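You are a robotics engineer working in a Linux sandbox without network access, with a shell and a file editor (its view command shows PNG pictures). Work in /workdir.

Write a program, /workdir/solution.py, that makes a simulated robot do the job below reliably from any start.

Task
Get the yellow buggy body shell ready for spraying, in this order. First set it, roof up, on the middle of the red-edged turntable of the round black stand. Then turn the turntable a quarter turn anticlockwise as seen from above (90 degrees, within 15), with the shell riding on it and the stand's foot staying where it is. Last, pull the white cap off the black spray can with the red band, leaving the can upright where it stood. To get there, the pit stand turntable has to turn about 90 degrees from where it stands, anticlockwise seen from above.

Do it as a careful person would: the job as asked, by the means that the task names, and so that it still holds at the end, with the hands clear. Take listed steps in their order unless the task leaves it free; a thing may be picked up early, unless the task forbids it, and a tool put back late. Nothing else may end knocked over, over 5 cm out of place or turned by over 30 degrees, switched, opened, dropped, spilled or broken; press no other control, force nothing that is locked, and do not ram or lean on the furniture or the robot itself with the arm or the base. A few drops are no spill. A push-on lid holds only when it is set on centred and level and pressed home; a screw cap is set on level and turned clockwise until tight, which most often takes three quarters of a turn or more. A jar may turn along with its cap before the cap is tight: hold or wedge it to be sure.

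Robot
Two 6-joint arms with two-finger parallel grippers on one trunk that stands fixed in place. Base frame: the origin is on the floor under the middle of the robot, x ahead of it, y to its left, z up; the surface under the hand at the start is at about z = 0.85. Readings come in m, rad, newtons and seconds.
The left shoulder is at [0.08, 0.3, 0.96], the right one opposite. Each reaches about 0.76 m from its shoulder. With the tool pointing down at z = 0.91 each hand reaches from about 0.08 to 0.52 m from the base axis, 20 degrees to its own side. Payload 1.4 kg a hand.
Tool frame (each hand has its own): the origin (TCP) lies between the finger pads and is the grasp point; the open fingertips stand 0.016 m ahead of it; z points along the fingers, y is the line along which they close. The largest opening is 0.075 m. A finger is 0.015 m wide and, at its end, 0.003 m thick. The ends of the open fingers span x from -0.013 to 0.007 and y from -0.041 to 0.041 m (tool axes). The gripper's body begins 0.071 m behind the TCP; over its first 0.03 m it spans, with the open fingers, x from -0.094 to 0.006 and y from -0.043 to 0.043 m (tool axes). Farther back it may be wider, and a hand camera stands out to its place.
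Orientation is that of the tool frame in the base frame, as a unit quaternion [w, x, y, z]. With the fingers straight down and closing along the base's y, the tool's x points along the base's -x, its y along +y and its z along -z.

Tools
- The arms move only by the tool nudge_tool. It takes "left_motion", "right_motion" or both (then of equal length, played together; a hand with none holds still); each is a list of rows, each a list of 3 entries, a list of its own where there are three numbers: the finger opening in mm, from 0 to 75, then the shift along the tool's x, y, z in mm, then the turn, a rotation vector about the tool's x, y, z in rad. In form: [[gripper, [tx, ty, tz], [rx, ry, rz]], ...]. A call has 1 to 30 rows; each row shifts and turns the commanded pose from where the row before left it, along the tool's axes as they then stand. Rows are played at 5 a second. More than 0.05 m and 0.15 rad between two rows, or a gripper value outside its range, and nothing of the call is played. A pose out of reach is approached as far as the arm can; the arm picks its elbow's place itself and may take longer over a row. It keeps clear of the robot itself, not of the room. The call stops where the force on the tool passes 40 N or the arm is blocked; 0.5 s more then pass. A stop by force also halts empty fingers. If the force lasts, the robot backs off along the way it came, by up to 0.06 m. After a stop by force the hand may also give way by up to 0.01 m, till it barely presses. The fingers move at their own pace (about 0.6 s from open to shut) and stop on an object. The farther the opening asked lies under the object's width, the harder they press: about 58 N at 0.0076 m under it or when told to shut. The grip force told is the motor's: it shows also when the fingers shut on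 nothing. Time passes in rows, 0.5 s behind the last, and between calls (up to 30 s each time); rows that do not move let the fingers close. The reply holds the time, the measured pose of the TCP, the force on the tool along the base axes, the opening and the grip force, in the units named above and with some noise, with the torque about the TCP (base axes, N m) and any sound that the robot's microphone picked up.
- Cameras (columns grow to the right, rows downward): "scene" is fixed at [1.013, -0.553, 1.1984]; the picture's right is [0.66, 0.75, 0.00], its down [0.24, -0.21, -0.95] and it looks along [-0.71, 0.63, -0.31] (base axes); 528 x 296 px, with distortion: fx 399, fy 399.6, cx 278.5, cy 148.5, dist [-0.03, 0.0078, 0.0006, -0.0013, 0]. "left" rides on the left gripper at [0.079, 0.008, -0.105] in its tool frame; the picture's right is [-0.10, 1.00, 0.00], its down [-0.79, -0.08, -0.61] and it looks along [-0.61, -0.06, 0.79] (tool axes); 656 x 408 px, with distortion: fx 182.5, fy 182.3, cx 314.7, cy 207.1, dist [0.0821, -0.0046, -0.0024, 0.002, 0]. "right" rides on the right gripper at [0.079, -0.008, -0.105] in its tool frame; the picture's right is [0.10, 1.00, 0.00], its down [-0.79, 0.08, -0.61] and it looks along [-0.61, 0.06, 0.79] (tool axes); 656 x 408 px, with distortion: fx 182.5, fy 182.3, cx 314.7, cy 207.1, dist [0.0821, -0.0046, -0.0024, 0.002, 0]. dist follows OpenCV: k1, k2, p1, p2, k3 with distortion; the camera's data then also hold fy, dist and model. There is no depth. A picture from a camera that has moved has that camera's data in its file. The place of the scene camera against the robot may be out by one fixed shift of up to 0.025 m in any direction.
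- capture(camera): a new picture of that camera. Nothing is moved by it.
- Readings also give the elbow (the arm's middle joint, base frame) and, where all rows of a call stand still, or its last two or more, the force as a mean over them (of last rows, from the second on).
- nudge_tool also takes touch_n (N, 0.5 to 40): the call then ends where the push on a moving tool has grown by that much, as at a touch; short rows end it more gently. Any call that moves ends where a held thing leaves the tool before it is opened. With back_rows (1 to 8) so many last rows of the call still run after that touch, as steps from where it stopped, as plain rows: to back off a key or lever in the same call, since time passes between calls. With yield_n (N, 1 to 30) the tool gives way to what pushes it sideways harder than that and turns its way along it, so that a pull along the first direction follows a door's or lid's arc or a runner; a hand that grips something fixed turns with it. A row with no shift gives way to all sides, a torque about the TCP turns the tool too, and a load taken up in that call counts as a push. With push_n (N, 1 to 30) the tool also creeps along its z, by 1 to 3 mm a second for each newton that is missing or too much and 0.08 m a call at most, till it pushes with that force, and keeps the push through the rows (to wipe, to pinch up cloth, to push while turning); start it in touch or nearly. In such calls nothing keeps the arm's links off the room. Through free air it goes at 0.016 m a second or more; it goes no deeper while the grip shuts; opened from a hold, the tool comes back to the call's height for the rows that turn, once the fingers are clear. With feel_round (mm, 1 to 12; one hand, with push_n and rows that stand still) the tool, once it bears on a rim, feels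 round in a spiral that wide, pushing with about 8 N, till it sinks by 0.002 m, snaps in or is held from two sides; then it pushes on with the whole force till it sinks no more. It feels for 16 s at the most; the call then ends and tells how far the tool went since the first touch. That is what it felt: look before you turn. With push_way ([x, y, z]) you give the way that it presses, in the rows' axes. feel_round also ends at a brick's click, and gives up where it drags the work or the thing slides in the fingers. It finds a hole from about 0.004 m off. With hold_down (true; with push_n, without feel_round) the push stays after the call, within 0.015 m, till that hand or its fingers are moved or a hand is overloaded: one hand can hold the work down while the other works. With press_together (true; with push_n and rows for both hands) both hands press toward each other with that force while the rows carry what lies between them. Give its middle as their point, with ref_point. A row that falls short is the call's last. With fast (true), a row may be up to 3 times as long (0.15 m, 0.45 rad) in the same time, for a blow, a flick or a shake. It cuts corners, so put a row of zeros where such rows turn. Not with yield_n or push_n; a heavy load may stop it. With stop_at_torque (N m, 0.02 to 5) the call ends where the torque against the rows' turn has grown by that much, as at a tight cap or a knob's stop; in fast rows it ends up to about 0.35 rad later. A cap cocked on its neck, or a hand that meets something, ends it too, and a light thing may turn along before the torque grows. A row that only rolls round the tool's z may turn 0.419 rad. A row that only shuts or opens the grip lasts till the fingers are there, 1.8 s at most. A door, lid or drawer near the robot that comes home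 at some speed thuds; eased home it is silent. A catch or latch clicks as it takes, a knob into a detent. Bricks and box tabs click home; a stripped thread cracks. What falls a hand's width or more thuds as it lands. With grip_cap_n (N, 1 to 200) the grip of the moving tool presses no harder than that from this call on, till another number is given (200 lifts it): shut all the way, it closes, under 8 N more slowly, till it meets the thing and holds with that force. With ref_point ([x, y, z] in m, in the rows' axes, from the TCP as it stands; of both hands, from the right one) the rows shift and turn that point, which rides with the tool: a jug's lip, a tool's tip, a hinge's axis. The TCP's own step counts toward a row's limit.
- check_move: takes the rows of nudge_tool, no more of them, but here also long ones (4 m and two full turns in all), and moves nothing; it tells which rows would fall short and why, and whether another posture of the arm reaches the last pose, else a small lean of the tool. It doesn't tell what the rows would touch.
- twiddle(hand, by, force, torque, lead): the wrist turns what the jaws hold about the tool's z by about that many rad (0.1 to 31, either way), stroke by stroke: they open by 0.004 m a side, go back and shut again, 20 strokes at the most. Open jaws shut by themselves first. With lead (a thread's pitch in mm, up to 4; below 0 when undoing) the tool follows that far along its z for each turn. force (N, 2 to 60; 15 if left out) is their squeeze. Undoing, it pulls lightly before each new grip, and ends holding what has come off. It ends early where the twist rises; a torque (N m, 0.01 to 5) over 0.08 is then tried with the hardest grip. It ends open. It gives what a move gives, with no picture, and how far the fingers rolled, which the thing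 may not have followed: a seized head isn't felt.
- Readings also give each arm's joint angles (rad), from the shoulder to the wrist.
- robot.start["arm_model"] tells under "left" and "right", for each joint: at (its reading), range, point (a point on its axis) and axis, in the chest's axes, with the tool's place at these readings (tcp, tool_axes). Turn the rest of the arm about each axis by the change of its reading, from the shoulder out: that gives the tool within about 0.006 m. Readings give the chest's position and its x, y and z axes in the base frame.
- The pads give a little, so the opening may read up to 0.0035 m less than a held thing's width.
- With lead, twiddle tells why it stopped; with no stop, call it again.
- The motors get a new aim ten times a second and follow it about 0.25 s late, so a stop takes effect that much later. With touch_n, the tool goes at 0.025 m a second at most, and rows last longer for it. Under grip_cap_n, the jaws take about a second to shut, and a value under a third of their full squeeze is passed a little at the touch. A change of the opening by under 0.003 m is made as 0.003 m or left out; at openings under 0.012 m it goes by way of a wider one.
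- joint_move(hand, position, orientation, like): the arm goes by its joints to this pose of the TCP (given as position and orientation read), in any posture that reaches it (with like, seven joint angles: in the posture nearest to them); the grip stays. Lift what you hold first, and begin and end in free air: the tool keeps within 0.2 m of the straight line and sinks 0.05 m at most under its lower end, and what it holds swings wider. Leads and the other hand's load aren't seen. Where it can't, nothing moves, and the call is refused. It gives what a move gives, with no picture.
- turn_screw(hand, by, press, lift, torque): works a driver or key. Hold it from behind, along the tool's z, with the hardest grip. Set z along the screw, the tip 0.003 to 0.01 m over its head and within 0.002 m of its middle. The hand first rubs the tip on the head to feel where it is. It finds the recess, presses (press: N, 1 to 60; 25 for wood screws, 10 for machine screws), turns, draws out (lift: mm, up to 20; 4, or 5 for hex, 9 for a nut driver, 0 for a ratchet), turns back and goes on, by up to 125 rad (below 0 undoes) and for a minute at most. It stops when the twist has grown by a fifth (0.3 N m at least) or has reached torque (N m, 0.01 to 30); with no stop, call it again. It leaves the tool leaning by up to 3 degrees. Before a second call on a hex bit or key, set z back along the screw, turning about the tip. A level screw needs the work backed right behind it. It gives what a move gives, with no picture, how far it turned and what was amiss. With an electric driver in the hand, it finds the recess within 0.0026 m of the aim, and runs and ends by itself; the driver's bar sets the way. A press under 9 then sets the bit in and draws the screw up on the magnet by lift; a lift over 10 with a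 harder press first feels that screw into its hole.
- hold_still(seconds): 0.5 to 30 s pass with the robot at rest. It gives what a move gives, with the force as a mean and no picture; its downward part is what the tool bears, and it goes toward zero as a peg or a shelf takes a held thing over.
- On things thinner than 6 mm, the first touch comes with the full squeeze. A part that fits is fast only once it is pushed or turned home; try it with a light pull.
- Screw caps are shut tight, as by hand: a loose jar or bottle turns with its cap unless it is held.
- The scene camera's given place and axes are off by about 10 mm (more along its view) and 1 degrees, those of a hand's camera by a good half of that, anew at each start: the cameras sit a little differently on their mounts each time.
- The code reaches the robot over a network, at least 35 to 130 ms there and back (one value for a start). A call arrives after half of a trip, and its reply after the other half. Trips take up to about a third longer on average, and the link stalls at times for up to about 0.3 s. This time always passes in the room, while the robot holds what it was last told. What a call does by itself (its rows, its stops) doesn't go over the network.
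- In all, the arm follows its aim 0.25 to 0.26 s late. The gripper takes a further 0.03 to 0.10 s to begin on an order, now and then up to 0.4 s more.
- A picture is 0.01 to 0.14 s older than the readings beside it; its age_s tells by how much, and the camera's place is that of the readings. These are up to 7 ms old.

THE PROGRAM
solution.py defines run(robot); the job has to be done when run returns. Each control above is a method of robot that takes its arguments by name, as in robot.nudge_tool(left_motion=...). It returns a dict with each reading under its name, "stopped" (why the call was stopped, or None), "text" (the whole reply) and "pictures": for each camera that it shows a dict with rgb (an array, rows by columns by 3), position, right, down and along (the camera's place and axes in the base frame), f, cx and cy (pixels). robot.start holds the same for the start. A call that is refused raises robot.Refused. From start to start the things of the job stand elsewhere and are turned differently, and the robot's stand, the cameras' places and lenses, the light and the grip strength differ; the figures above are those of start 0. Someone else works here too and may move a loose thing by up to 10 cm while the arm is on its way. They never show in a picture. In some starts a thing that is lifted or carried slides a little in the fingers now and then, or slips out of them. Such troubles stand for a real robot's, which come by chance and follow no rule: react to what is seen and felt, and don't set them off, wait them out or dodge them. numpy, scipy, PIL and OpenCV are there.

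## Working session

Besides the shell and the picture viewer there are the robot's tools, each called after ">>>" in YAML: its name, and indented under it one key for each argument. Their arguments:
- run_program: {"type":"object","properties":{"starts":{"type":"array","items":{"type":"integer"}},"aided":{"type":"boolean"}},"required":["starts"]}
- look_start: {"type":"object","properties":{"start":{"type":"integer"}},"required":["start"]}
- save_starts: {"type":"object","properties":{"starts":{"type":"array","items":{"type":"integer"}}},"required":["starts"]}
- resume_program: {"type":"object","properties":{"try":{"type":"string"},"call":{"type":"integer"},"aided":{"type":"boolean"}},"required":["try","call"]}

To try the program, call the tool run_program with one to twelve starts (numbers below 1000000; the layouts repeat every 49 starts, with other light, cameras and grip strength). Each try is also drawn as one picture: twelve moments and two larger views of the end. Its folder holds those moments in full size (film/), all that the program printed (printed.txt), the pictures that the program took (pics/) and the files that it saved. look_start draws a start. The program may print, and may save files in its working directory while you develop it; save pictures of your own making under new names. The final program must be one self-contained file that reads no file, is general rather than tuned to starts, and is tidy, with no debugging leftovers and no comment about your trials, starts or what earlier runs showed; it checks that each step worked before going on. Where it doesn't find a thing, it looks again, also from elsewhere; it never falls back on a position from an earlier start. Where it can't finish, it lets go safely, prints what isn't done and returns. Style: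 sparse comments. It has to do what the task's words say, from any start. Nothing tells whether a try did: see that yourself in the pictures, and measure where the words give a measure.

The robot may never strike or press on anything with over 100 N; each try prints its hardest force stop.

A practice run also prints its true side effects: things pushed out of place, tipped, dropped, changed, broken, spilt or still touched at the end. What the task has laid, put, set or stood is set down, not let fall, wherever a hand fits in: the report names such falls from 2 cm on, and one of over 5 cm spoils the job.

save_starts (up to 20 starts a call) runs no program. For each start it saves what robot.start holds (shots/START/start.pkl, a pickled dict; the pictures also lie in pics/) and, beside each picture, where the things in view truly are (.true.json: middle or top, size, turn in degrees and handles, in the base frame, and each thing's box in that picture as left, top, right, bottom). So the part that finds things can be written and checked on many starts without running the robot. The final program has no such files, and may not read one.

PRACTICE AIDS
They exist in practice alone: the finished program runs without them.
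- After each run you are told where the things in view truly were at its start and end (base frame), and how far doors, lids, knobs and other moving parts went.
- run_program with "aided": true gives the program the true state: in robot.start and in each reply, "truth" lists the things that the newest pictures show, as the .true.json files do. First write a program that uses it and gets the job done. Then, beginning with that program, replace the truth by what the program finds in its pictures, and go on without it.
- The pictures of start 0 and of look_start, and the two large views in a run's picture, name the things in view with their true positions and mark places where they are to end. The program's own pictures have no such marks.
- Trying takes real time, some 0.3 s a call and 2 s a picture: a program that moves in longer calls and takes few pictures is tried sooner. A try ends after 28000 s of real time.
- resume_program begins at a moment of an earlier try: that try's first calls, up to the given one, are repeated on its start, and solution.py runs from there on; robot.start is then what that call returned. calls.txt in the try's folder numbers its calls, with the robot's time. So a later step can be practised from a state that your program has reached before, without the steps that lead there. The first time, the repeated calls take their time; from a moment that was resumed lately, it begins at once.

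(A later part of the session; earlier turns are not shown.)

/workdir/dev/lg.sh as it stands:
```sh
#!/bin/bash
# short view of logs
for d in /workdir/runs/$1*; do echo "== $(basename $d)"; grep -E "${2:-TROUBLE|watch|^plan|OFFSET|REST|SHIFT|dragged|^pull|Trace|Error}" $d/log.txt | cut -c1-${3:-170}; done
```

>>> run_program:
  starts: [2033,2034,2035,2036,2037,2038,2039,2040,2041,2042,2043,2044]

```text
start 2033: the program ran to its end; ended at 341 s after 182 calls; force stops 0; side effects: none; picture: runs/071_start2033/film.png
truly, at the start (base frame, m): buggy body shell middle [0.572, -0.371, 0.872], turned -107.0 degrees; pit stand top top [0.62, -0.05, 0.902], turned -90.0 degrees; pit stand turntable middle [0.62, -0.05, 0.897], turned to -0.0 degrees (shut 0.0, open 360.0); red spray paint can middle [0.562, 0.207, 0.939], turned 5.0 degrees; lid middle [0.562, 0.207, 1.023], turned 5.0 degrees; pit stand middle [0.62, -0.05, 0.871], turned -90.0 degrees; pliers middle [0.738, 0.008, 0.858], turned -84.0 degrees; kitchen scale middle [0.84, 0.24, 0.859], turned -90.0 degrees
truly, at the end (base frame, m): buggy body shell middle [0.628, -0.057, 0.924], turned 48.0 degrees; pit stand top top [0.62, -0.05, 0.902], turned 2.0 degrees; pit stand turntable middle [0.62, -0.05, 0.897], turned to 91.5 degrees (shut 0.0, open 360.0); red spray paint can middle [0.563, 0.207, 0.939], turned 5.0 degrees; lid middle [0.491, 0.067, 0.876], turned -39.0 degrees
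truly, parts that move: pit stand turntable turns from 0 (shut) to 360 (open) degrees: -0 at the start, -4.1 to 91.5 on the way, 91.5 at the end; servo tester switch slides from 0 (shut) to 8 (open) mm: 0 at the start, 0 to 0 on the way, 0 at the end; servo tester knob turns from -70 (shut) to 70 (open) degrees: -0 at the start, -0 to -0 on the way, -0 at the end; front suspension arm turns from -2 (shut) to 11 (open) degrees: -0.1 at the start, -0.1 to -0.1 on the way, -0.1 at the end; steering bellcrank turns from -25 (shut) to 25 (open) degrees: -0 at the start, -0 to -0 on the way, -0 at the end; tie rod slides from -7 (shut) to 7 (open) mm: -0 at the start, -0 to -0 on the way, -0 at the end; front suspension arm turns from -2 (shut) to 11 (open) degrees: -0.1 at the start, -0.1 to -0.1 on the way, -0.1 at the end; front suspension arm turns from -2 (shut) to 11 (open) degrees: -0.1 at the start, -0.1 to -0.1 on the way, -0.1 at the end
TROUBLE a move was stopped: stopped in row 18 (right hand): the held thing left the tool; the commanded pose is now the measured one
TROUBLE a move was stopped: stopped in row 7 (right hand): the held thing left the tool; the commanded pose is now the measured one

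start 2034: the program ran to its end; ended at 303 s after 182 calls; force stops 0; side effects: none; picture: runs/071_start2034/film.png
truly, at the start (base frame, m): buggy body shell middle [0.562, -0.216, 0.872], turned 104.0 degrees; pit stand top top [0.57, -0.05, 0.902], turned -90.0 degrees; pit stand turntable middle [0.57, -0.05, 0.897], turned to -0.0 degrees (shut 0.0, open 360.0); red spray paint can middle [0.618, 0.242, 0.939], turned -124.0 degrees; lid middle [0.618, 0.242, 1.023], turned -124.0 degrees; pit stand middle [0.57, -0.05, 0.871], turned -90.0 degrees; kitchen scale tare button middle [0.704, 0.185, 0.869], slid to -0.0 (shut 0.0, open 0.002); ribbed front wheel middle [0.738, -0.352, 0.877], turned -3.0 degrees; front suspension arm middle [0.736, -0.386, 0.875], turned to -0.1 degrees (shut -2.0, open 11.0); kitchen scale middle [0.79, 0.24, 0.859], turned -90.0 degrees; ribbed front wheel middle [0.74, -0.5, 0.877], turned 0.0 degrees; pliers middle [0.688, 0.008, 0.858], turned -84.0 degrees; servo tester switch middle [0.772, -0.161, 0.868], slid to 0.0 (shut 0.0, open 0.008); servo tester knob middle [0.789, -0.165, 0.872], turned to -0.0 degrees (shut -70.0, open 70.0); servo tester middle [0.79, -0.165, 0.86], turned -90.0 degrees; servo lead middle [0.813, -0.384, 0.872]
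truly, at the end (base frame, m): buggy body shell middle [0.563, -0.043, 0.924], turned -132.0 degrees; pit stand top top [0.57, -0.05, 0.902], turned 0.0 degrees; pit stand turntable middle [0.57, -0.05, 0.897], turned to 89.9 degrees (shut 0.0, open 360.0); red spray paint can middle [0.615, 0.238, 0.939], turned -125.0 degrees; lid middle [0.5, -0.174, 0.876], turned -175.0 degrees
truly, parts that move: pit stand turntable turns from 0 (shut) to 360 (open) degrees: -0 at the start, -0.6 to 89.9 on the way, 89.9 at the end; kitchen scale tare button slides from 0 (shut) to 2 (open) mm: -0 at the start, -0 to -0 on the way, -0 at the end; front suspension arm turns from -2 (shut) to 11 (open) degrees: -0.1 at the start, -0.1 to -0.1 on the way, -0.1 at the end; servo tester switch slides from 0 (shut) to 8 (open) mm: 0 at the start, 0 to 0 on the way, 0 at the end; servo tester knob turns from -70 (shut) to 70 (open) degrees: -0 at the start, -0 to -0 on the way, -0 at the end; front suspension arm turns from -2 (shut) to 11 (open) degrees: -0.1 at the start, -0.1 to -0.1 on the way, -0.1 at the end; front suspension arm turns from -2 (shut) to 11 (open) degrees: -0.1 at the start, -0.1 to -0.1 on the way, -0.1 at the end; battery strap turns from 0 (shut) to 115 (open) degrees: -0 at the start, -0 to -0 on the way, -0 at the end

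start 2035: the program ran to its end; ended at 222 s after 132 calls; force stops 0; side effects: none; picture: runs/071_start2035/film.png
truly, at the start (base frame, m): buggy body shell middle [0.56, -0.306, 0.872], turned -156.0 degrees; pit stand top top [0.62, -0.1, 0.902], turned -90.0 degrees; pit stand turntable middle [0.62, -0.1, 0.897], turned to -0.0 degrees (shut 0.0, open 360.0); red spray paint can middle [0.637, 0.104, 0.939], turned 161.0 degrees; lid middle [0.637, 0.104, 1.023], turned 161.0 degrees; kitchen scale tare button middle [0.754, 0.135, 0.869], slid to -0.0 (shut 0.0, open 0.002)
truly, at the end (base frame, m): buggy body shell middle [0.628, -0.106, 0.924], turned 46.0 degrees; pit stand top top [0.62, -0.1, 0.902], turned -3.0 degrees; pit stand turntable middle [0.62, -0.1, 0.897], turned to 86.7 degrees (shut 0.0, open 360.0); red spray paint can middle [0.637, 0.104, 0.939], turned 162.0 degrees; lid middle [0.507, 0.036, 0.876], turned 159.0 degrees
truly, parts that move: pit stand turntable turns from 0 (shut) to 360 (open) degrees: -0 at the start, -0.6 to 86.7 on the way, 86.7 at the end; kitchen scale tare button slides from 0 (shut) to 2 (open) mm: -0 at the start, -0 to -0 on the way, -0 at the end; servo tester switch slides from 0 (shut) to 8 (open) mm: 0 at the start, 0 to 0 on the way, 0 at the end; servo tester knob turns from -70 (shut) to 70 (open) degrees: -0 at the start, -0 to -0 on the way, -0 at the end; front suspension arm turns from -2 (shut) to 11 (open) degrees: -0.1 at the start, -0.1 to -0.1 on the way, -0.1 at the end; front suspension arm turns from -2 (shut) to 11 (open) degrees: -0.1 at the start, -0.1 to -0.1 on the way, -0.1 at the end; front suspension arm turns from -2 (shut) to 11 (open)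 degrees: -0.1 at the start, -0.1 to -0.1 on the way, -0.1 at the end; tie rod slides from -7 (shut) to 7 (open) mm: -0 at the start, -0 to -0 on the way, -0 at the end

start 2036: the program ran to its end; ended at 292 s after 162 calls; force stops 0; side effects: none; picture: runs/071_start2036/film.png
truly, at the start (base frame, m): buggy body shell middle [0.48, -0.265, 0.872], turned -112.0 degrees; pit stand top top [0.52, -0.05, 0.902], turned -90.0 degrees; pit stand turntable middle [0.52, -0.05, 0.897], turned to -0.0 degrees (shut 0.0, open 360.0); red spray paint can middle [0.416, 0.213, 0.939], turned -22.0 degrees; lid middle [0.416, 0.213, 1.023], turned -22.0 degrees; kitchen scale tare button middle [0.654, 0.185, 0.869], slid to -0.0 (shut 0.0, open 0.002); kitchen scale middle [0.74, 0.24, 0.859], turned -90.0 degrees; pliers middle [0.638, 0.008, 0.858], turned -84.0 degrees; pit stand middle [0.52, -0.05, 0.871], turned -90.0 degrees; ribbed front wheel middle [0.69, -0.5, 0.877], turned 0.0 degrees; front suspension arm middle [0.688, -0.463, 0.875], turned to -0.1 degrees (shut -2.0, open 11.0); tie rod middle [0.705, -0.468, 0.877], slid to -0.0 (shut -0.007, open 0.007); steering bellcrank middle [0.715, -0.434, 0.872], turned to -0.0 degrees (shut -25.0, open 25.0); ribbed front wheel middle [0.688, -0.352, 0.877], turned -3.0 degrees; steering bellcrank middle [0.714, -0.414, 0.872], turned to -0.0 degrees (shut -25.0, open 25.0); drag link middle [0.728, -0.442, 0.879], slid to -0.0 (shut -0.006, open 0.006)
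truly, at the end (base frame, m): buggy body shell middle [0.53, -0.057, 0.924], turned 54.0 degrees; pit stand top top [0.521, -0.05, 0.902], turned 3.0 degrees; pit stand turntable middle [0.521, -0.05, 0.897], turned to 92.5 degrees (shut 0.0, open 360.0); red spray paint can middle [0.417, 0.213, 0.939], turned -22.0 degrees; lid middle [0.406, 0.061, 0.876], turned -97.0 degrees; pit stand middle [0.521, -0.05, 0.871], turned -90.0 degrees; ribbed front wheel middle [0.688, -0.352, 0.877], turned -3.0 degrees; front suspension arm middle [0.686, -0.386, 0.875], turned to -0.1 degrees (shut -2.0, open 11.0); kitchen scale tare button middle [0.654, 0.185, 0.869], slid to -0.0 (shut 0.0, open 0.002)
truly, parts that move: pit stand turntable turns from 0 (shut) to 360 (open) degrees: -0 at the start, -0 to 92.5 on the way, 92.5 at the end; kitchen scale tare button slides from 0 (shut) to 2 (open) mm: -0 at the start, -0 to -0 on the way, -0 at the end; front suspension arm turns from -2 (shut) to 11 (open) degrees: -0.1 at the start, -0.1 to -0.1 on the way, -0.1 at the end; tie rod slides from -7 (shut) to 7 (open) mm: -0 at the start, -0 to -0 on the way, -0 at the end; steering bellcrank turns from -25 (shut) to 25 (open) degrees: -0 at the start, -0 to -0 on the way, -0 at the end; steering bellcrank turns from -25 (shut) to 25 (open) degrees: -0 at the start, -0 to -0 on the way, -0 at the end; drag link slides from -6 (shut) to 6 (open) mm: -0 at the start, -0 to -0 on the way, -0 at the end; servo horn turns from -30 (shut) to 30 (open) degrees: -0 at the start, -0 to -0 on the way, -0 at the end
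TROUBLE the shell slides in the fingers

start 2037: the program ran to its end; ended at 227 s after 131 calls; force stops 0; side effects: none; picture: runs/071_start2037/film.png
truly, at the start (base frame, m): buggy body shell middle [0.511, -0.24, 0.872], turned 21.0 degrees; pit stand top top [0.57, -0.05, 0.902], turned -90.0 degrees; pit stand turntable middle [0.57, -0.05, 0.897], turned to -0.0 degrees (shut 0.0, open 360.0); red spray paint can middle [0.435, 0.121, 0.939], turned -147.0 degrees; lid middle [0.435, 0.121, 1.023], turned -147.0 degrees; pit stand middle [0.57, -0.05, 0.871], turned -90.0 degrees; kitchen scale tare button middle [0.704, 0.185, 0.869], slid to -0.0 (shut 0.0, open 0.002); ribbed front wheel middle [0.738, -0.352, 0.877], turned -3.0 degrees; front suspension arm middle [0.736, -0.386, 0.875], turned to -0.1 degrees (shut -2.0, open 11.0); steering rack middle [0.752, -0.424, 0.87], slid to -0.0 (shut -0.007, open 0.007); front suspension arm middle [0.738, -0.463, 0.875], turned to -0.1 degrees (shut -2.0, open 11.0); steering bellcrank middle [0.764, -0.414, 0.872], turned to -0.0 degrees (shut -25.0, open 25.0); steering bellcrank middle [0.765, -0.434, 0.872], turned to -0.0 degrees (shut -25.0, open 25.0); steering knuckle middle [0.74, -0.49, 0.877], turned to -0.0 degrees (shut -25.0, open 25.0); tie rod middle [0.755, -0.468, 0.877], slid to -0.0 (shut -0.007, open 0.007); ribbed front wheel middle [0.74, -0.5, 0.877], turned 0.0 degrees
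truly, at the end (base frame, m): buggy body shell middle [0.559, -0.041, 0.924], turned -130.0 degrees; pit stand top top [0.57, -0.05, 0.902], turned 0.0 degrees; pit stand turntable middle [0.57, -0.05, 0.897], turned to 89.8 degrees (shut 0.0, open 360.0); red spray paint can middle [0.435, 0.121, 0.939], turned -147.0 degrees; lid middle [0.485, -0.176, 0.876], turned 161.0 degrees
truly, parts that move: pit stand turntable turns from 0 (shut) to 360 (open) degrees: -0 at the start, -0.8 to 89.8 on the way, 89.8 at the end; kitchen scale tare button slides from 0 (shut) to 2 (open) mm: -0 at the start, -0 to -0 on the way, -0 at the end; front suspension arm turns from -2 (shut) to 11 (open) degrees: -0.1 at the start, -0.1 to -0.1 on the way, -0.1 at the end; steering rack slides from -7 (shut) to 7 (open) mm: -0 at the start, -0 to -0 on the way, -0 at the end; front suspension arm turns from -2 (shut) to 11 (open) degrees: -0.1 at the start, -0.1 to -0.1 on the way, -0.1 at the end; steering bellcrank turns from -25 (shut) to 25 (open) degrees: -0 at the start, -0 to -0 on the way, -0 at the end; steering bellcrank turns from -25 (shut) to 25 (open) degrees: -0 at the start, -0 to -0 on the way, -0 at the end; steering knuckle turns from -25 (shut) to 25 (open) degrees: -0 at the start, -0 to -0 on the way, -0 at the end

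start 2038: the program ran to its end; ended at 294 s after 162 calls; force stops 0; side effects: none; picture: runs/071_start2038/film.png
truly, at the start (base frame, m): buggy body shell middle [0.552, -0.366, 0.872], turned 142.0 degrees; pit stand top top [0.57, -0.05, 0.902], turned -90.0 degrees; pit stand turntable middle [0.57, -0.05, 0.897], turned to -0.0 degrees (shut 0.0, open 360.0); red spray paint can middle [0.599, 0.102, 0.939], turned 96.0 degrees; lid middle [0.599, 0.102, 1.023], turned 96.0 degrees; pit stand middle [0.57, -0.05, 0.871], turned -90.0 degrees; pliers middle [0.688, 0.008, 0.858], turned -84.0 degrees; kitchen scale middle [0.79, 0.24, 0.859], turned -90.0 degrees; ribbed front wheel middle [0.74, -0.5, 0.877], turned 0.0 degrees; front suspension arm middle [0.738, -0.463, 0.875], turned to -0.1 degrees (shut -2.0, open 11.0)
truly, at the end (base frame, m): buggy body shell middle [0.561, -0.037, 0.924], turned -135.0 degrees; pit stand top top [0.57, -0.05, 0.902], turned -3.0 degrees; pit stand turntable middle [0.57, -0.05, 0.897], turned to 86.7 degrees (shut 0.0, open 360.0); red spray paint can middle [0.6, 0.102, 0.939], turned 96.0 degrees; lid middle [0.481, -0.173, 0.876], turned 54.0 degrees
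truly, parts that move: pit stand turntable turns from 0 (shut) to 360 (open) degrees: -0 at the start, -0.6 to 86.7 on the way, 86.7 at the end; front suspension arm turns from -2 (shut) to 11 (open) degrees: -0.1 at the start, -0.1 to -0.1 on the way, -0.1 at the end; kitchen scale tare button slides from 0 (shut) to 2 (open) mm: -0 at the start, -0 to -0 on the way, -0 at the end; servo tester knob turns from -70 (shut) to 70 (open) degrees: -0 at the start, -0 to -0 on the way, -0 at the end; tie rod slides from -7 (shut) to 7 (open) mm: -0 at the start, -0 to -0 on the way, -0 at the end; servo tester switch slides from 0 (shut) to 8 (open) mm: 0 at the start, 0 to 0 on the way, 0 at the end; front suspension arm turns from -2 (shut) to 11 (open) degrees: -0.1 at the start, -0.1 to -0.1 on the way, -0.1 at the end; front suspension arm turns from -2 (shut) to 11 (open) degrees: -0.1 at the start, -0.1 to -0.1 on the way, -0.1 at the end
TROUBLE a move was stopped: stopped in row 15 (right hand): the held thing left the tool; the commanded pose is now the measured one

start 2039: the program ran to its end; ended at 223 s after 141 calls; force stops 0; side effects: none; picture: runs/071_start2039/film.png
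truly, at the start (base frame, m): buggy body shell middle [0.558, -0.29, 0.872], turned -46.0 degrees; pit stand top top [0.57, 0.0, 0.902], turned -90.0 degrees; pit stand turntable middle [0.57, 0.0, 0.897], turned to -0.0 degrees (shut 0.0, open 360.0); red spray paint can middle [0.457, 0.181, 0.939], turned 26.0 degrees; lid middle [0.457, 0.181, 1.023], turned 26.0 degrees; pit stand middle [0.57, 0.0, 0.871], turned -90.0 degrees; pliers middle [0.688, 0.058, 0.858], turned -84.0 degrees; kitchen scale middle [0.79, 0.29, 0.859], turned -90.0 degrees; ribbed front wheel middle [0.74, -0.45, 0.877], turned 0.0 degrees; front suspension arm middle [0.738, -0.413, 0.875], turned to -0.1 degrees (shut -2.0, open 11.0); tie rod middle [0.755, -0.418, 0.877], slid to -0.0 (shut -0.007, open 0.007); front suspension arm middle [0.736, -0.336, 0.875], turned to -0.1 degrees (shut -2.0, open 11.0); steering rack middle [0.752, -0.374, 0.87], slid to -0.0 (shut -0.007, open 0.007); steering bellcrank middle [0.765, -0.384, 0.872], turned to -0.0 degrees (shut -25.0, open 25.0)
truly, at the end (base frame, m): buggy body shell middle [0.574, -0.004, 0.924], turned 43.0 degrees; pit stand top top [0.57, 0.0, 0.902], turned -7.0 degrees; pit stand turntable middle [0.57, 0.0, 0.897], turned to 83.4 degrees (shut 0.0, open 360.0); red spray paint can middle [0.458, 0.181, 0.939], turned 26.0 degrees; lid middle [0.481, -0.109, 0.876], turned -20.0 degrees
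truly, parts that move: pit stand turntable turns from 0 (shut) to 360 (open) degrees: -0 at the start, -0 to 83.4 on the way, 83.4 at the end; front suspension arm turns from -2 (shut) to 11 (open) degrees: -0.1 at the start, -0.1 to -0.1 on the way, -0.1 at the end; tie rod slides from -7 (shut) to 7 (open) mm: -0 at the start, -0 to -0 on the way, -0 at the end; front suspension arm turns from -2 (shut) to 11 (open) degrees: -0.1 at the start, -0.1 to -0.1 on the way, -0.1 at the end; steering rack slides from -7 (shut) to 7 (open) mm: -0 at the start, -0 to -0 on the way, -0 at the end; steering bellcrank turns from -25 (shut) to 25 (open) degrees: -0 at the start, -0 to -0 on the way, -0 at the end; kitchen scale tare button slides from 0 (shut) to 2 (open) mm: -0 at the start, -0 to -0 on the way, -0 at the end; servo tester knob turns from -70 (shut) to 70 (open) degrees: -0 at the start, -0 to -0 on the way, -0 at the end

start 2040: the program ran to its end; ended at 425 s after 207 calls; force stops 0; side effects: none; picture: runs/071_start2040/film.png
truly, at the start (base frame, m): buggy body shell middle [0.552, -0.363, 0.872], turned -121.0 degrees; pit stand top top [0.57, 0.0, 0.902], turned -90.0 degrees; pit stand turntable middle [0.57, 0.0, 0.897], turned to -0.0 degrees (shut 0.0, open 360.0); red spray paint can middle [0.476, 0.252, 0.939], turned 42.0 degrees; lid middle [0.476, 0.252, 1.023], turned 42.0 degrees; ribbed front wheel middle [0.74, -0.45, 0.877], turned 0.0 degrees; front suspension arm middle [0.738, -0.413, 0.875], turned to -0.1 degrees (shut -2.0, open 11.0); kitchen scale middle [0.79, 0.29, 0.859], turned -90.0 degrees; front suspension arm middle [0.736, -0.336, 0.875], turned to -0.1 degrees (shut -2.0, open 11.0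); steering bellcrank middle [0.765, -0.384, 0.872], turned to -0.0 degrees (shut -25.0, open 25.0)
truly, at the end (base frame, m): buggy body shell middle [0.578, -0.008, 0.924], turned 45.0 degrees; pit stand top top [0.57, 0.0, 0.902], turned -4.0 degrees; pit stand turntable middle [0.57, 0.0, 0.897], turned to 86.0 degrees (shut 0.0, open 360.0); red spray paint can middle [0.477, 0.252, 0.939], turned 42.0 degrees; lid middle [0.483, -0.124, 0.876], turned -12.0 degrees
truly, parts that move: pit stand turntable turns from 0 (shut) to 360 (open) degrees: -0 at the start, -0 to 86 on the way, 86 at the end; front suspension arm turns from -2 (shut) to 11 (open) degrees: -0.1 at the start, -0.1 to -0.1 on the way, -0.1 at the end; front suspension arm turns from -2 (shut) to 11 (open) degrees: -0.1 at the start, -0.1 to -0.1 on the way, -0.1 at the end; steering bellcrank turns from -25 (shut) to 25 (open) degrees: -0 at the start, -0 to -0 on the way, -0 at the end; servo tester knob turns from -70 (shut) to 70 (open) degrees: -0 at the start, -0 to -0 on the way, -0 at the end; front suspension arm turns from -2 (shut) to 11 (open) degrees: -0.1 at the start, -0.1 to -0.1 on the way, -0.1 at the end; steering bellcrank turns from -25 (shut) to 25 (open) degrees: -0 at the start, -0 to -0 on the way, -0 at the end; steering bellcrank turns from -25 (shut) to 25 (open) degrees: -0 at the start, -0 to -0 on the way, -0 at the end
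TROUBLE a move was stopped: stopped in row 18 (right hand): the held thing left the tool; the commanded pose is now the measured one
TROUBLE a move was stopped: stopped in row 8 (right hand): the held thing left the tool; the commanded pose is now the measured one
TROUBLE a move was stopped: stopped in row 5 (right hand): the held thing left the tool; the commanded pose is now the measured one

start 2041: the program ran to its end; ended at 337 s after 188 calls; force stops 0; side effects: none; picture: runs/071_start2041/film.png
truly, at the start (base frame, m): buggy body shell middle [0.498, -0.417, 0.872], turned 160.0 degrees; pit stand top top [0.52, -0.1, 0.902], turned -90.0 degrees; pit stand turntable middle [0.52, -0.1, 0.897], turned to -0.0 degrees (shut 0.0, open 360.0); red spray paint can middle [0.564, 0.172, 0.939], turned 81.0 degrees; lid middle [0.564, 0.172, 1.023], turned 81.0 degrees; kitchen scale tare button middle [0.654, 0.135, 0.869], slid to -0.0 (shut 0.0, open 0.002); kitchen scale middle [0.74, 0.19, 0.859], turned -90.0 degrees; front suspension arm middle [0.686, -0.436, 0.875], turned to -0.1 degrees (shut -2.0, open 11.0); pliers middle [0.638, -0.042, 0.858], turned -84.0 degrees; steering knuckle middle [0.688, -0.408, 0.877], turned to -0.0 degrees (shut -25.0, open 25.0); ribbed front wheel middle [0.688, -0.402, 0.877], turned -3.0 degrees; pit stand middle [0.52, -0.1, 0.871], turned -90.0 degrees; tie rod middle [0.702, -0.431, 0.877], slid to -0.0 (shut -0.007, open 0.007)
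truly, at the end (base frame, m): buggy body shell middle [0.508, -0.091, 0.924], turned -124.0 degrees; pit stand top top [0.52, -0.1, 0.902], turned 6.0 degrees; pit stand turntable middle [0.52, -0.1, 0.897], turned to 95.4 degrees (shut 0.0, open 360.0); red spray paint can middle [0.564, 0.172, 0.939], turned 81.0 degrees; lid middle [0.456, 0.105, 0.876], turned 58.0 degrees; pit stand middle [0.52, -0.1, 0.871], turned -90.0 degrees; ribbed front wheel middle [0.688, -0.402, 0.877], turned -3.0 degrees; steering knuckle middle [0.688, -0.408, 0.877], turned to -0.0 degrees (shut -25.0, open 25.0); front suspension arm middle [0.686, -0.436, 0.875], turned to -0.1 degrees (shut -2.0, open 11.0)
truly, parts that move: pit stand turntable turns from 0 (shut) to 360 (open) degrees: -0 at the start, -1.6 to 95.4 on the way, 95.4 at the end; kitchen scale tare button slides from 0 (shut) to 2 (open) mm: -0 at the start, -0 to -0 on the way, -0 at the end; front suspension arm turns from -2 (shut) to 11 (open) degrees: -0.1 at the start, -0.1 to -0.1 on the way, -0.1 at the end; steering knuckle turns from -25 (shut) to 25 (open) degrees: -0 at the start, -0 to -0 on the way, -0 at the end; tie rod slides from -7 (shut) to 7 (open) mm: -0 at the start, -0 to -0 on the way, -0 at the end; servo tester switch slides from 0 (shut) to 8 (open) mm: 0 at the start, 0 to 0 on the way, 0 at the end; servo tester knob turns from -70 (shut) to 70 (open) degrees: -0 at the start, -0 to -0 on the way, -0 at the end; front suspension arm turns from -2 (shut) to 11 (open) degrees: -0.1 at the start, -0.1 to -0.1 on the way, -0.1 at the end

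start 2042: the program ran to its end; ended at 297 s after 186 calls; force stops 0; side effects: none; picture: runs/071_start2042/film.png
truly, at the start (base frame, m): buggy body shell middle [0.541, -0.284, 0.872], turned -18.0 degrees; pit stand top top [0.62, -0.05, 0.902], turned -90.0 degrees; pit stand turntable middle [0.62, -0.05, 0.897], turned to -0.0 degrees (shut 0.0, open 360.0); red spray paint can middle [0.602, 0.267, 0.939], turned 100.0 degrees; lid middle [0.602, 0.267, 1.023], turned 100.0 degrees; kitchen scale tare button middle [0.754, 0.185, 0.869], slid to -0.0 (shut 0.0, open 0.002); pit stand middle [0.62, -0.05, 0.871], turned -90.0 degrees; pliers middle [0.738, 0.008, 0.858], turned -84.0 degrees; kitchen scale middle [0.84, 0.24, 0.859], turned -90.0 degrees
truly, at the end (base frame, m): buggy body shell middle [0.63, -0.061, 0.924], turned 47.0 degrees; pit stand top top [0.62, -0.05, 0.902], turned -3.0 degrees; pit stand turntable middle [0.62, -0.05, 0.897], turned to 87.1 degrees (shut 0.0, open 360.0); red spray paint can middle [0.597, 0.266, 0.939], turned 99.0 degrees; lid middle [0.517, -0.141, 0.876], turned 52.0 degrees
truly, parts that move: pit stand turntable turns from 0 (shut) to 360 (open) degrees: -0 at the start, -0 to 87.1 on the way, 87.1 at the end; kitchen scale tare button slides from 0 (shut) to 2 (open) mm: -0 at the start, -0 to -0 on the way, -0 at the end; servo tester switch slides from 0 (shut) to 8 (open) mm: 0 at the start, 0 to 0 on the way, 0 at the end; servo tester knob turns from -70 (shut) to 70 (open) degrees: -0 at the start, -0 to -0 on the way, -0 at the end; front suspension arm turns from -2 (shut) to 11 (open) degrees: -0.1 at the start, -0.1 to -0.1 on the way, -0.1 at the end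; front suspension arm turns from -2 (shut) to 11 (open) degrees: -0.1 at the start, -0.1 to -0.1 on the way, -0.1 at the end; front suspension arm turns from -2 (shut) to 11 (open) degrees: -0.1 at the start, -0.1 to -0.1 on the way, -0.1 at the end; steering knuckle turns from -25 (shut) to 25 (open) degrees: -0 at the start, -0 to -0 on the way, -0 at the end

start 2043: the program ran to its end; ended at 419 s after 195 calls; force stops 0; side effects: none; picture: runs/071_start2043/film.png
truly, at the start (base frame, m): buggy body shell middle [0.559, -0.302, 0.872], turned -161.0 degrees; pit stand top top [0.62, -0.1, 0.902], turned -90.0 degrees; pit stand turntable middle [0.62, -0.1, 0.897], turned to -0.0 degrees (shut 0.0, open 360.0); red spray paint can middle [0.535, 0.159, 0.939], turned -69.0 degrees; lid middle [0.535, 0.159, 1.023], turned -69.0 degrees; pit stand middle [0.62, -0.1, 0.871], turned -90.0 degrees; kitchen scale tare button middle [0.754, 0.135, 0.869], slid to -0.0 (shut 0.0, open 0.002); ribbed front wheel middle [0.788, -0.402, 0.877], turned -3.0 degrees; pliers middle [0.738, -0.042, 0.858], turned -84.0 degrees; servo tester switch middle [0.822, -0.211, 0.868], slid to 0.0 (shut 0.0, open 0.008); front suspension arm middle [0.788, -0.513, 0.875], turned to -0.1 degrees (shut -2.0, open 11.0); servo tester knob middle [0.839, -0.215, 0.872], turned to -0.0 degrees (shut -70.0, open 70.0)
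truly, at the end (base frame, m): buggy body shell middle [0.63, -0.109, 0.924], turned 43.0 degrees; pit stand top top [0.62, -0.1, 0.902], turned 0.0 degrees; pit stand turntable middle [0.62, -0.1, 0.897], turned to 89.7 degrees (shut 0.0, open 360.0); red spray paint can middle [0.536, 0.159, 0.939], turned -69.0 degrees; lid middle [0.501, 0.027, 0.876], turned -94.0 degrees
truly, parts that move: pit stand turntable turns from 0 (shut) to 360 (open) degrees: -0 at the start, -0 to 89.7 on the way, 89.7 at the end; kitchen scale tare button slides from 0 (shut) to 2 (open) mm: -0 at the start, -0 to -0 on the way, -0 at the end; servo tester switch slides from 0 (shut) to 8 (open) mm: 0 at the start, 0 to 0 on the way, 0 at the end; front suspension arm turns from -2 (shut) to 11 (open) degrees: -0.1 at the start, -0.1 to -0.1 on the way, -0.1 at the end; servo tester knob turns from -70 (shut) to 70 (open) degrees: -0 at the start, -0 to -0 on the way, -0 at the end; tie rod slides from -7 (shut) to 7 (open) mm: -0 at the start, -0 to -0 on the way, -0 at the end; front suspension arm turns from -2 (shut) to 11 (open) degrees: -0.1 at the start, -0.1 to -0.1 on the way, -0.1 at the end; steering bellcrank turns from -25 (shut) to 25 (open) degrees: -0 at the start, -0 to -0 on the way, -0 at the end
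TROUBLE a move was stopped: stopped in row 6 (right hand): the held thing left the tool; the commanded pose is now the measured one
TROUBLE a move was stopped: stopped in row 7 (right hand): the held thing left the tool; the commanded pose is now the measured one

start 2044: the program ran to its end; ended at 372 s after 215 calls; force stops 0; side effects: none; picture: runs/071_start2044/film.png
truly, at the start (base frame, m): buggy body shell middle [0.639, -0.268, 0.872], turned 46.0 degrees; pit stand top top [0.62, -0.05, 0.902], turned -90.0 degrees; pit stand turntable middle [0.62, -0.05, 0.897], turned to -0.0 degrees (shut 0.0, open 360.0); red spray paint can middle [0.587, 0.081, 0.939], turned 157.0 degrees; lid middle [0.587, 0.081, 1.023], turned 157.0 degrees; pit stand middle [0.62, -0.05, 0.871], turned -90.0 degrees; kitchen scale tare button middle [0.754, 0.185, 0.869], slid to -0.0 (shut 0.0, open 0.002); ribbed front wheel middle [0.788, -0.352, 0.877], turned -3.0 degrees; steering knuckle middle [0.788, -0.358, 0.877], turned to -0.0 degrees (shut -25.0, open 25.0); front suspension arm middle [0.786, -0.386, 0.875], turned to -0.1 degrees (shut -2.0, open 11.0); tie rod middle [0.802, -0.381, 0.877], slid to -0.0 (shut -0.007, open 0.007); front suspension arm middle [0.788, -0.463, 0.875], turned to -0.1 degrees (shut -2.0, open 11.0); pliers middle [0.738, 0.008, 0.858], turned -84.0 degrees; ribbed front wheel middle [0.79, -0.5, 0.877], turned 0.0 degrees; servo tester switch middle [0.822, -0.161, 0.868], slid to 0.0 (shut 0.0, open 0.008); kitchen scale middle [0.84, 0.24, 0.859], turned -90.0 degrees
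truly, at the end (base frame, m): buggy body shell middle [0.611, -0.042, 0.924], turned -132.0 degrees; pit stand top top [0.62, -0.05, 0.902], turned -2.0 degrees; pit stand turntable middle [0.62, -0.05, 0.897], turned to 87.8 degrees (shut 0.0, open 360.0); red spray paint can middle [0.584, 0.078, 0.939], turned 157.0 degrees; lid middle [0.534, -0.164, 0.876], turned 116.0 degrees
truly, parts that move: pit stand turntable turns from 0 (shut) to 360 (open) degrees: -0 at the start, -1.9 to 87.8 on the way, 87.8 at the end; kitchen scale tare button slides from 0 (shut) to 2 (open) mm: -0 at the start, -0 to -0 on the way, -0 at the end; steering knuckle turns from -25 (shut) to 25 (open) degrees: -0 at the start, -0 to -0 on the way, -0 at the end; front suspension arm turns from -2 (shut) to 11 (open) degrees: -0.1 at the start, -0.1 to -0.1 on the way, -0.1 at the end; tie rod slides from -7 (shut) to 7 (open) mm: -0 at the start, -0 to -0 on the way, -0 at the end; front suspension arm turns from -2 (shut) to 11 (open) degrees: -0.1 at the start, -0.1 to -0.1 on the way, -0.1 at the end; servo tester switch slides from 0 (shut) to 8 (open) mm: 0 at the start, 0 to 0 on the way, 0 at the end; servo tester knob turns from -70 (shut) to 70 (open) degrees: -0 at the start, -0 to -0 on the way, -0 at the end
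```

```bash
cd /workdir && dev/lg.sh 071 'relook|^OFFSET|SHIFT|dragged|Trace|Error|^pull' 150
```

```text
== 071_start2033
OFFSET [-9.3 -0.3]
OFFSET [-10.1  -1.3]
  relook None
pull 0 False right t 269.5 p [0.5632 0.221  1.0337] lead [ 0.1  1.9 45.6] F [ 2.1  1.5 -4.1] op 0.0636 
pull 0.08 False right t 270.9 p [0.5647 0.2197 1.034 ] lead [-1.4  3.2 45.2] F [-9.2 -5.8 -6.7] op 0.0636 
pull -0.08 True right t 272.7 p [0.567  0.2217 1.0655] lead [-3.9  1.  14.3] F [ 6.   4.5 -0.5] op 0.0636 
OFFSET [-10.3  -1. ]
== 071_start2034
OFFSET [-11.2   1.3]
OFFSET [-10.1   2.3]
SHIFT [-0.075 -0.06 ]
  relook (array([ 2.5, -1.7]), array([-0.2, -0.2]))
pull 0 False right t 221.6 p [0.5451 0.183  1.0332] lead [ 2.5  4.2 45.8] F [ 1.5  1.6 -0.7] op 0.0644 
pull 0.08 True right t 223.2 p [0.5469 0.1867 1.0581] lead [ 0.4  0.3 21.2] F [-3.  -2.4 -2.2] op 0.0644 
OFFSET [-10.8   2.4]
== 071_start2035
OFFSET [-8.5 -1.2]
OFFSET [-10.   -2.1]
  relook (array([ 4.1, -1.1]), array([ 0.5, -0.5]))
pull 0 False right t 154.0 p [0.6384 0.1045 1.0332] lead [ 2.5  1.5 45.2] F [-1.8 -1.5 -3.7] op 0.065 
pull 0.08 True right t 155.9 p [0.6411 0.1062 1.0551] lead [ 0.4  0.1 23.1] F [ 0.4  0.5 -1.6] op 0.0641 
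OFFSET [-9.8 -1.4]
== 071_start2036
OFFSET [-10.9  -0.6]
OFFSET [-11.7  -0.8]
  relook (array([ 0.8, -0.8]), array([-0.1, -0.1]))
pull 0 True right t 225.9 p [0.4187 0.2036 1.033 ] lead [0. 0. 0.] F [-2.2 -1.9 -1.4] op 0.0645 stopped in row 8 (right hand): the arm was blocked; th
pull 0.08 False right t 230.1 p [0.4214 0.215  1.0794] lead [ 1.1 -0.8 -1.8] F [-0.7  0.4 -0.9] op 0.0645 
OFFSET [-11.8  -0.9]
== 071_start2037
OFFSET [-15.5   1.2]
OFFSET [-13.8  -0.1]
  relook (array([-0.5, -0.4]), array([-0.7, -0.2]))
pull 0 False right t 163.6 p [0.4343 0.1271 1.0334] lead [ 6.9 10.4 42.6] F [-1.7 -2.7 -6.9] op 0.0641 
pull 0.08 True right t 164.9 p [0.4397 0.137  1.0657] lead [ 1.2  0.3 10.5] F [ 2.   1.8 -0.3] op 0.0641 
OFFSET [-14.    0.2]
== 071_start2038
OFFSET [-16.6   4. ]
OFFSET [-14.    3.7]
  relook (array([-0.2, -0.4]), array([ 0. , -0.5]))
pull 0 False right t 219.3 p [0.5932 0.1054 1.0337] lead [ 4.2  3.4 45.1] F [ 0.5 -0.9 -2.5] op 0.0635 
pull 0.08 True right t 220.7 p [0.5963 0.1103 1.0651] lead [ 1.4 -1.1 13.7] F [-2.7 -0.8 -1.6] op 0.0632 
OFFSET [3.9 0.3]
== 071_start2039
OFFSET [-3.6 -1. ]
OFFSET [-5.6 -1.9]
  relook (array([-2.1, -0.1]), array([-0.2, -0.5]))
pull 0 False right t 158.9 p [0.4433 0.182  1.0325] lead [ 5.1  7.7 44.6] F [ 2.6  2.3 -3.2] op 0.0651 
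pull 0.08 True right t 160.3 p [0.4451 0.1904 1.0601] lead [ 3.4 -0.8 16.9] F [ 1.4  1.5 -0.9] op 0.0651 
OFFSET [-5.3 -3.9]
== 071_start2040
OFFSET [-8.8 -0.7]
OFFSET [-10.7  -1.5]
  relook (array([-0.6, -0.3]), array([ 0.1, -0.8]))
pull 0 False right t 357.1 p [0.4736 0.2528 1.0322] lead [ 2.   3.8 45.3] F [ 1.6  0.8 -3.3] op 0.0643 
pull 0.08 False right t 358.5 p [0.4756 0.2513 1.032 ] lead [-0.   5.3 45.5] F [-6.5 -5.5 -4.4] op 0.0643 
pull -0.08 True right t 360.3 p [0.4767 0.2543 1.0713] lead [-1.3  2.1  6.7] F [0.6 0.3 0.1] op 0.0643 
OFFSET [-10.1  -1.1]
== 071_start2041
OFFSET [-17.5   6.4]
OFFSET [-16.8   0.7]
OFFSET [-15.3   1.5]
OFFSET [-14.1   0.6]
  relook (array([-0.2, -0.5]), array([ 0.3, -0.1]))
pull 0 False right t 268.7 p [0.5626 0.167  1.0323] lead [ 3.   3.4 45.3] F [-3.1 -4.1 -3.4] op 0.0649 
pull 0.08 True right t 270.1 p [0.5663 0.1723 1.064 ] lead [ 0.3 -0.8 13.5] F [-2.7 -0.8 -0.2] op 0.0649 
OFFSET [-13.7   0.8]
== 071_start2042
OFFSET [-13.5   0.5]
OFFSET [-14.9  -0.4]
SHIFT [-0.075 -0.06 ]
  relook (array([ 4.3, -0.4]), array([ 0.2, -0.8]))
pull 0 False right t 217.1 p [0.5218 0.2084 1.0324] lead [ 1.   3.  45.5] F [-3.2 -2.6 -4.6] op 0.0643 
pull 0.08 True right t 218.5 p [0.5247 0.2118 1.0568] lead [-1.4  0.1 21. ] F [-1.2 -0.4 -2.1] op 0.0643 
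OFFSET [-14.8  -0.7]
== 071_start2043
OFFSET [-11.5   1.1]
OFFSET [-13.2  -1.4]
  relook (array([-0.1, -1.3]), array([ 0.1, -0.5]))
pull 0 False right t 354.8 p [0.5381 0.1645 1.0333] lead [ 3.7  5.1 45.1] F [ 0.   0.3 -2.2] op 0.065 
pull 0.08 True right t 356.3 p [0.542  0.1716 1.0625] lead [-0.2 -2.  15.8] F [ 2.3  2.  -1.9] op 0.065 
OFFSET [-13.4  -1.8]
== 071_start2044
SHIFT [0.    0.045]
OFFSET [-17.    4.3]
OFFSET [-12.9   1.3]
OFFSET [-11.2   0.6]
  relook (array([-1.6,  1.1]), array([ 0.1, -0. ]))
pull 0 False right t 294.8 p [0.5806 0.1291 1.0278] lead [ 3.3  4.4 45.5] F [-0.2 -0.5 -1.3] op 0.0644 
pull 0.08 True right t 296.2 p [0.5842 0.1337 1.0539] lead [ 0.1  0.1 19.2] F [-1.4 -0.8 -1.4] op 0.0644 
OFFSET [-11.5   1.1]
```

View /workdir/runs/071_start2038/film.png

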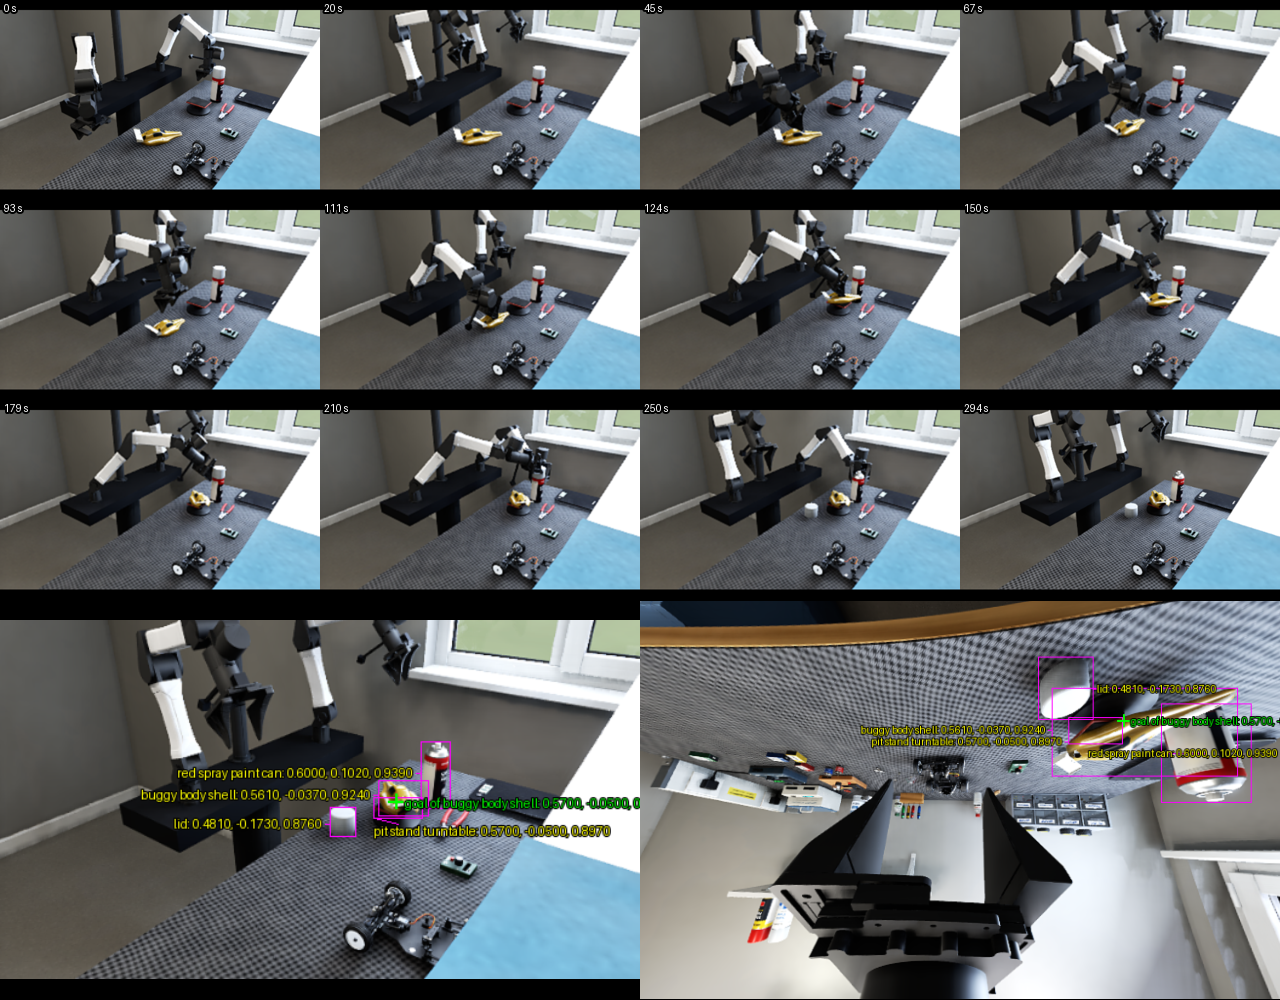

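```bash
cd /workdir && grep -n "BALANCE\|SHELL_RIM\|def from_plate\|PLATE" dev/{things,plan,bench,job,body}.py | cut -c1-220; sed -n '/^def margin/,/^def shell_holds/p;/^def resting_places/,/^def run_up/p' dev/plan.py; sed -n 1,40p dev/things.py | cut -c1-240
```

```text
dev/things.py:85:SHELL_RIM, OPEN_TAIL = SKIN[0, :, ::24].reshape(-1, 3), SKIN[:, -1].reshape(-1, 3)
dev/things.py:169:    rim = apply(S, SHELL_RIM)
dev/things.py:210:                if sight.shows(sight.project(apply(S, SHELL_RIM))).mean() > 0.6:
dev/things.py:221:    return frame(R, [x[0], x[1], TABLE - (np.vstack([SHELL_RIM, *WING]) @ R[2]).min()])
dev/things.py:227:    plate = paint(sight.view, [np.vstack([rectangle(PLATE, z, [1])[0] for z in (PLATE_Z[0], PAD_Z)])], inv(P) @ sight.pose)
dev/things.py:238:            propped = from_stand(apply(inv(P) @ S, SHELL_RIM)).min() < 0.012 and abs(apply(S, SHELL_RIM)[:, 2].min() - TABLE) < 0.015
dev/things.py:244:PLATE, PLATE_Z = np.array([0.055, 0.0385]), (0.0442, 0.0482)
dev/things.py:298:    low, high, pad = rectangle(PLATE, PLATE_Z[0]), rectangle(PAD, PLATE_Z[1]), rectangle(PAD, PAD_Z)
dev/things.py:304:        plate = paint(sight.view, [np.vstack([rectangle(PLATE + 0.006, z)[0] for z in (PLATE_Z[0], PAD_Z)])], inv(T) @ sight.pose)
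dev/things.py:323:    boxes = [np.vstack([rectangle(half, z, [1])[0] for z in span]) for half, span in ((PLATE, PLATE_Z), (PAD, (PLATE_Z[1], PAD_Z)))]
dev/things.py:358:    beyond = rectangle(PLATE, np.mean(PLATE_Z), [-1.3, -1.18, 1.18, 1.3])
dev/things.py:367:    red = plan_view(sight, sight.red, TABLE + np.mean(PLATE_Z), x, y)
dev/things.py:372:        out = np.maximum(abs(X * np.cos(a) + Y * np.sin(a)) - PLATE[0], abs(Y * np.cos(a) - X * np.sin(a)) - PLATE[1])
dev/things.py:380:        for guess in (T, T @ lying([*corner * (PLATE - PLATE[::-1]), np.pi / 2], 0)):
dev/plan.py:121:    for corner, tilt in product(product([-PLATE[0], PLATE[0]], [-PLATE[1], PLATE[1]]), (0.75, 0.9, 1.05)):
dev/plan.py:152:GRIP_PLACE, DRAG_PLACE, BALANCE, CARRY_HEIGHT, SKIM_HEIGHT = -0.012, -0.018, 0.011, 0.022, 0.017
dev/plan.py:187:        S = P @ lying([0, 0, a], PAD_Z) @ frame(p=[BALANCE, 0, 0])
dev/bench.py:7:    "stand": np.vstack([circle(FOOT_RADIUS, 0, 16)[0], rectangle(PLATE, PAD_Z, [-1, 0, 1])[0]]),
dev/bench.py:22:def from_plate(P):
dev/bench.py:23:    return beyond(abs(P[..., 0]) - PLATE[0], abs(P[..., 1]) - PLATE[1], abs(P[..., 2] - PAD_Z + 0.005) - 0.005)
dev/bench.py:27:    return np.minimum(from_post(P, FOOT_RADIUS, 0.012), from_post(P, 0.022, PLATE_Z[0]))
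dev/job.py:89:                borne = S is not None and (z == TABLE or from_plate(apply(inv(P) @ S, [-BALANCE, 0, -0.005])) < 0.005)
dev/job.py:124:        guesses = [lying([*T[:2, 3], turn], TABLE) for T in [P] + [S @ frame(p=[-BALANCE, 0, 0])] * int(riding)]
dev/job.py:351:        top = raised(G, TABLE + PAD_Z + CARRY_HEIGHT - apply(G @ held, SHELL_RIM)[:, 2].min())
def margin(bench, arm, path, **changes):
    """The less of the open hand's clearance and of its reach to spare, along these poses."""
    room = min(map(arm.room, path))
    return room if room < 0 else min(0.1 * room, *(bench.gap(arm.balls(T, OPEN), **changes) for T in path))


def descent(G, height=HOVER):
    return [raised(G, height), raised(G, height / 2), G]


def shell_holds(bench, arm, S, place=GRIP_PLACE, skew=0.0, roll=0.0, steepest=1.2):
def resting_places(bench, arm, P, angle):
    """Poses for the shell on the turntable P from which it can be turned by this angle, each with a cost.

    The hollow shell stands on its rim and is heavy at the tail, so it has to lie across the pad and a little forward.
    """
    places = []
    for a in np.radians(np.add.outer([0, 180], np.arange(40, 141, 10)).ravel()):
        S = P @ lying([0, 0, a], PAD_Z) @ frame(p=[BALANCE, 0, 0])
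        gap = bench.things_gap(sweep(S, P, angle), shell=None, stand=None)
        if gap > 0.008:
            slant = 10 * max(abs(np.cos(a)) - 0.3, 0) ** 2
            push = plan_push(bench, arm, P, S, angle, np.inf if angle > 0 else 8, 0.002)[0]
            if push < POOR_PUSH - 5:
                places.append((slant + np.exp(3 - gap / 0.004) + push, S))
    return places


def plan_carry(bench, arm, S, places):
    """The hold on the shell and its pose on the turntable, or None if no one hold serves for both places."""
    best = (np.inf, None)
    for H, (cost, D) in product(shell_holds(bench, arm, S), places):
        cost += 3 * (tilt_of(H) - 0.7) ** 2 + 0.2 * abs(wrap(yaw(D) - yaw(S))) + 0.5 * bench.whim()
        if cost < best[0]:
            path = [arm.reaching(T, most) for T, most in zip(descent(D @ H), (0.15, 0.12, 0.09))]
            spare, pitch = margin(bench, arm, path, shell=D), np.mean([tilt_of(T) - tilt_of(H) for T in path])
            cost += 0.15 / min(arm.room(S @ H), arm.room(path[2])) + 100 * pitch + np.exp(2 - spare / 0.003) if spare > 0.004 else np.inf
            best = min(best, (cost, (H, D)), key=lambda t: t[0])
    return best[1]


def run_up(bench, arm, H, D):
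def colours(rgb):
    """How yellow and how red each pixel is, with the picture's colour cast taken out."""
    im = cv2.GaussianBlur(rgb.astype(np.float32), (0, 0), 0.5)
    light = im.mean(2)
    plain = (light > 40) & (light < 220) & (np.ptp(im, axis=2) < 0.3 * light)
    if plain.sum() > 2000:
        im = im / np.median(im[plain] / light[plain, None], axis=0).astype(np.float32)
    r, g, b = im[..., 0], im[..., 1], im[..., 2]
    hue = (g - b) / np.maximum(r - b, 1)
    strength = (r - b) / (r + 15)
    yellow = np.clip(strength / 0.6, 0, 1) * np.clip((hue - 0.3) / 0.15, 0, 1) * np.clip((1.3 - hue) / 0.2, 0, 1)
    red = np.clip((r - np.maximum(g, b)) / (r + 15) / 0.5, 0, 1) * np.clip((0.42 - hue) / 0.15, 0, 1)
    return yellow.astype(np.float32), red.astype(np.float32)


class Sight:
    """A picture with the camera's best known pose, its colour maps and what the hand hides."""

    def __init__(self, view, pose, hidden=None, levelled=False):
        self.view, self.pose, self.levelled = view, pose, levelled
        self.yellow, self.red = colours(view.rgb)
        self.gray, self.bright = np.log(view.rgb.astype(np.float32).mean(2) + 12), np.log(view.rgb.astype(np.float32) + 20)
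        self.hidden = np.zeros(view.size[::-1], np.uint8) if hidden is None else hidden
        pale = cv2.GaussianBlur(view.rgb.astype(np.float32), (0, 0), 0.5).min(2)
        self.white = np.clip(pale / max(np.percentile(pale[self.hidden == 0], 80), 1) - 0.6, 0, 1).astype(np.float32)

    @cached_property
    def bare(self):
        """Map of the cells where the mat's check shows."""
        shown = sample(self.hidden, self.project(CELLS)) == 0
        bare = weave(self.view, self.pose, CELLS, shown, 0.006)[1] > 0.8
        return cv2.morphologyEx(bare.astype(np.uint8), cv2.MORPH_OPEN, np.ones((7, 7)))

    def project(self, P):
        return self.view.project(P, self.pose)

    def cover(self, parts, T):
        self.hidden = self.hidden | cv2.dilate(paint(self.view, parts, inv(T) @ self.pose), np.ones((5, 5)))

    def shows(self, px, margin=3):
```

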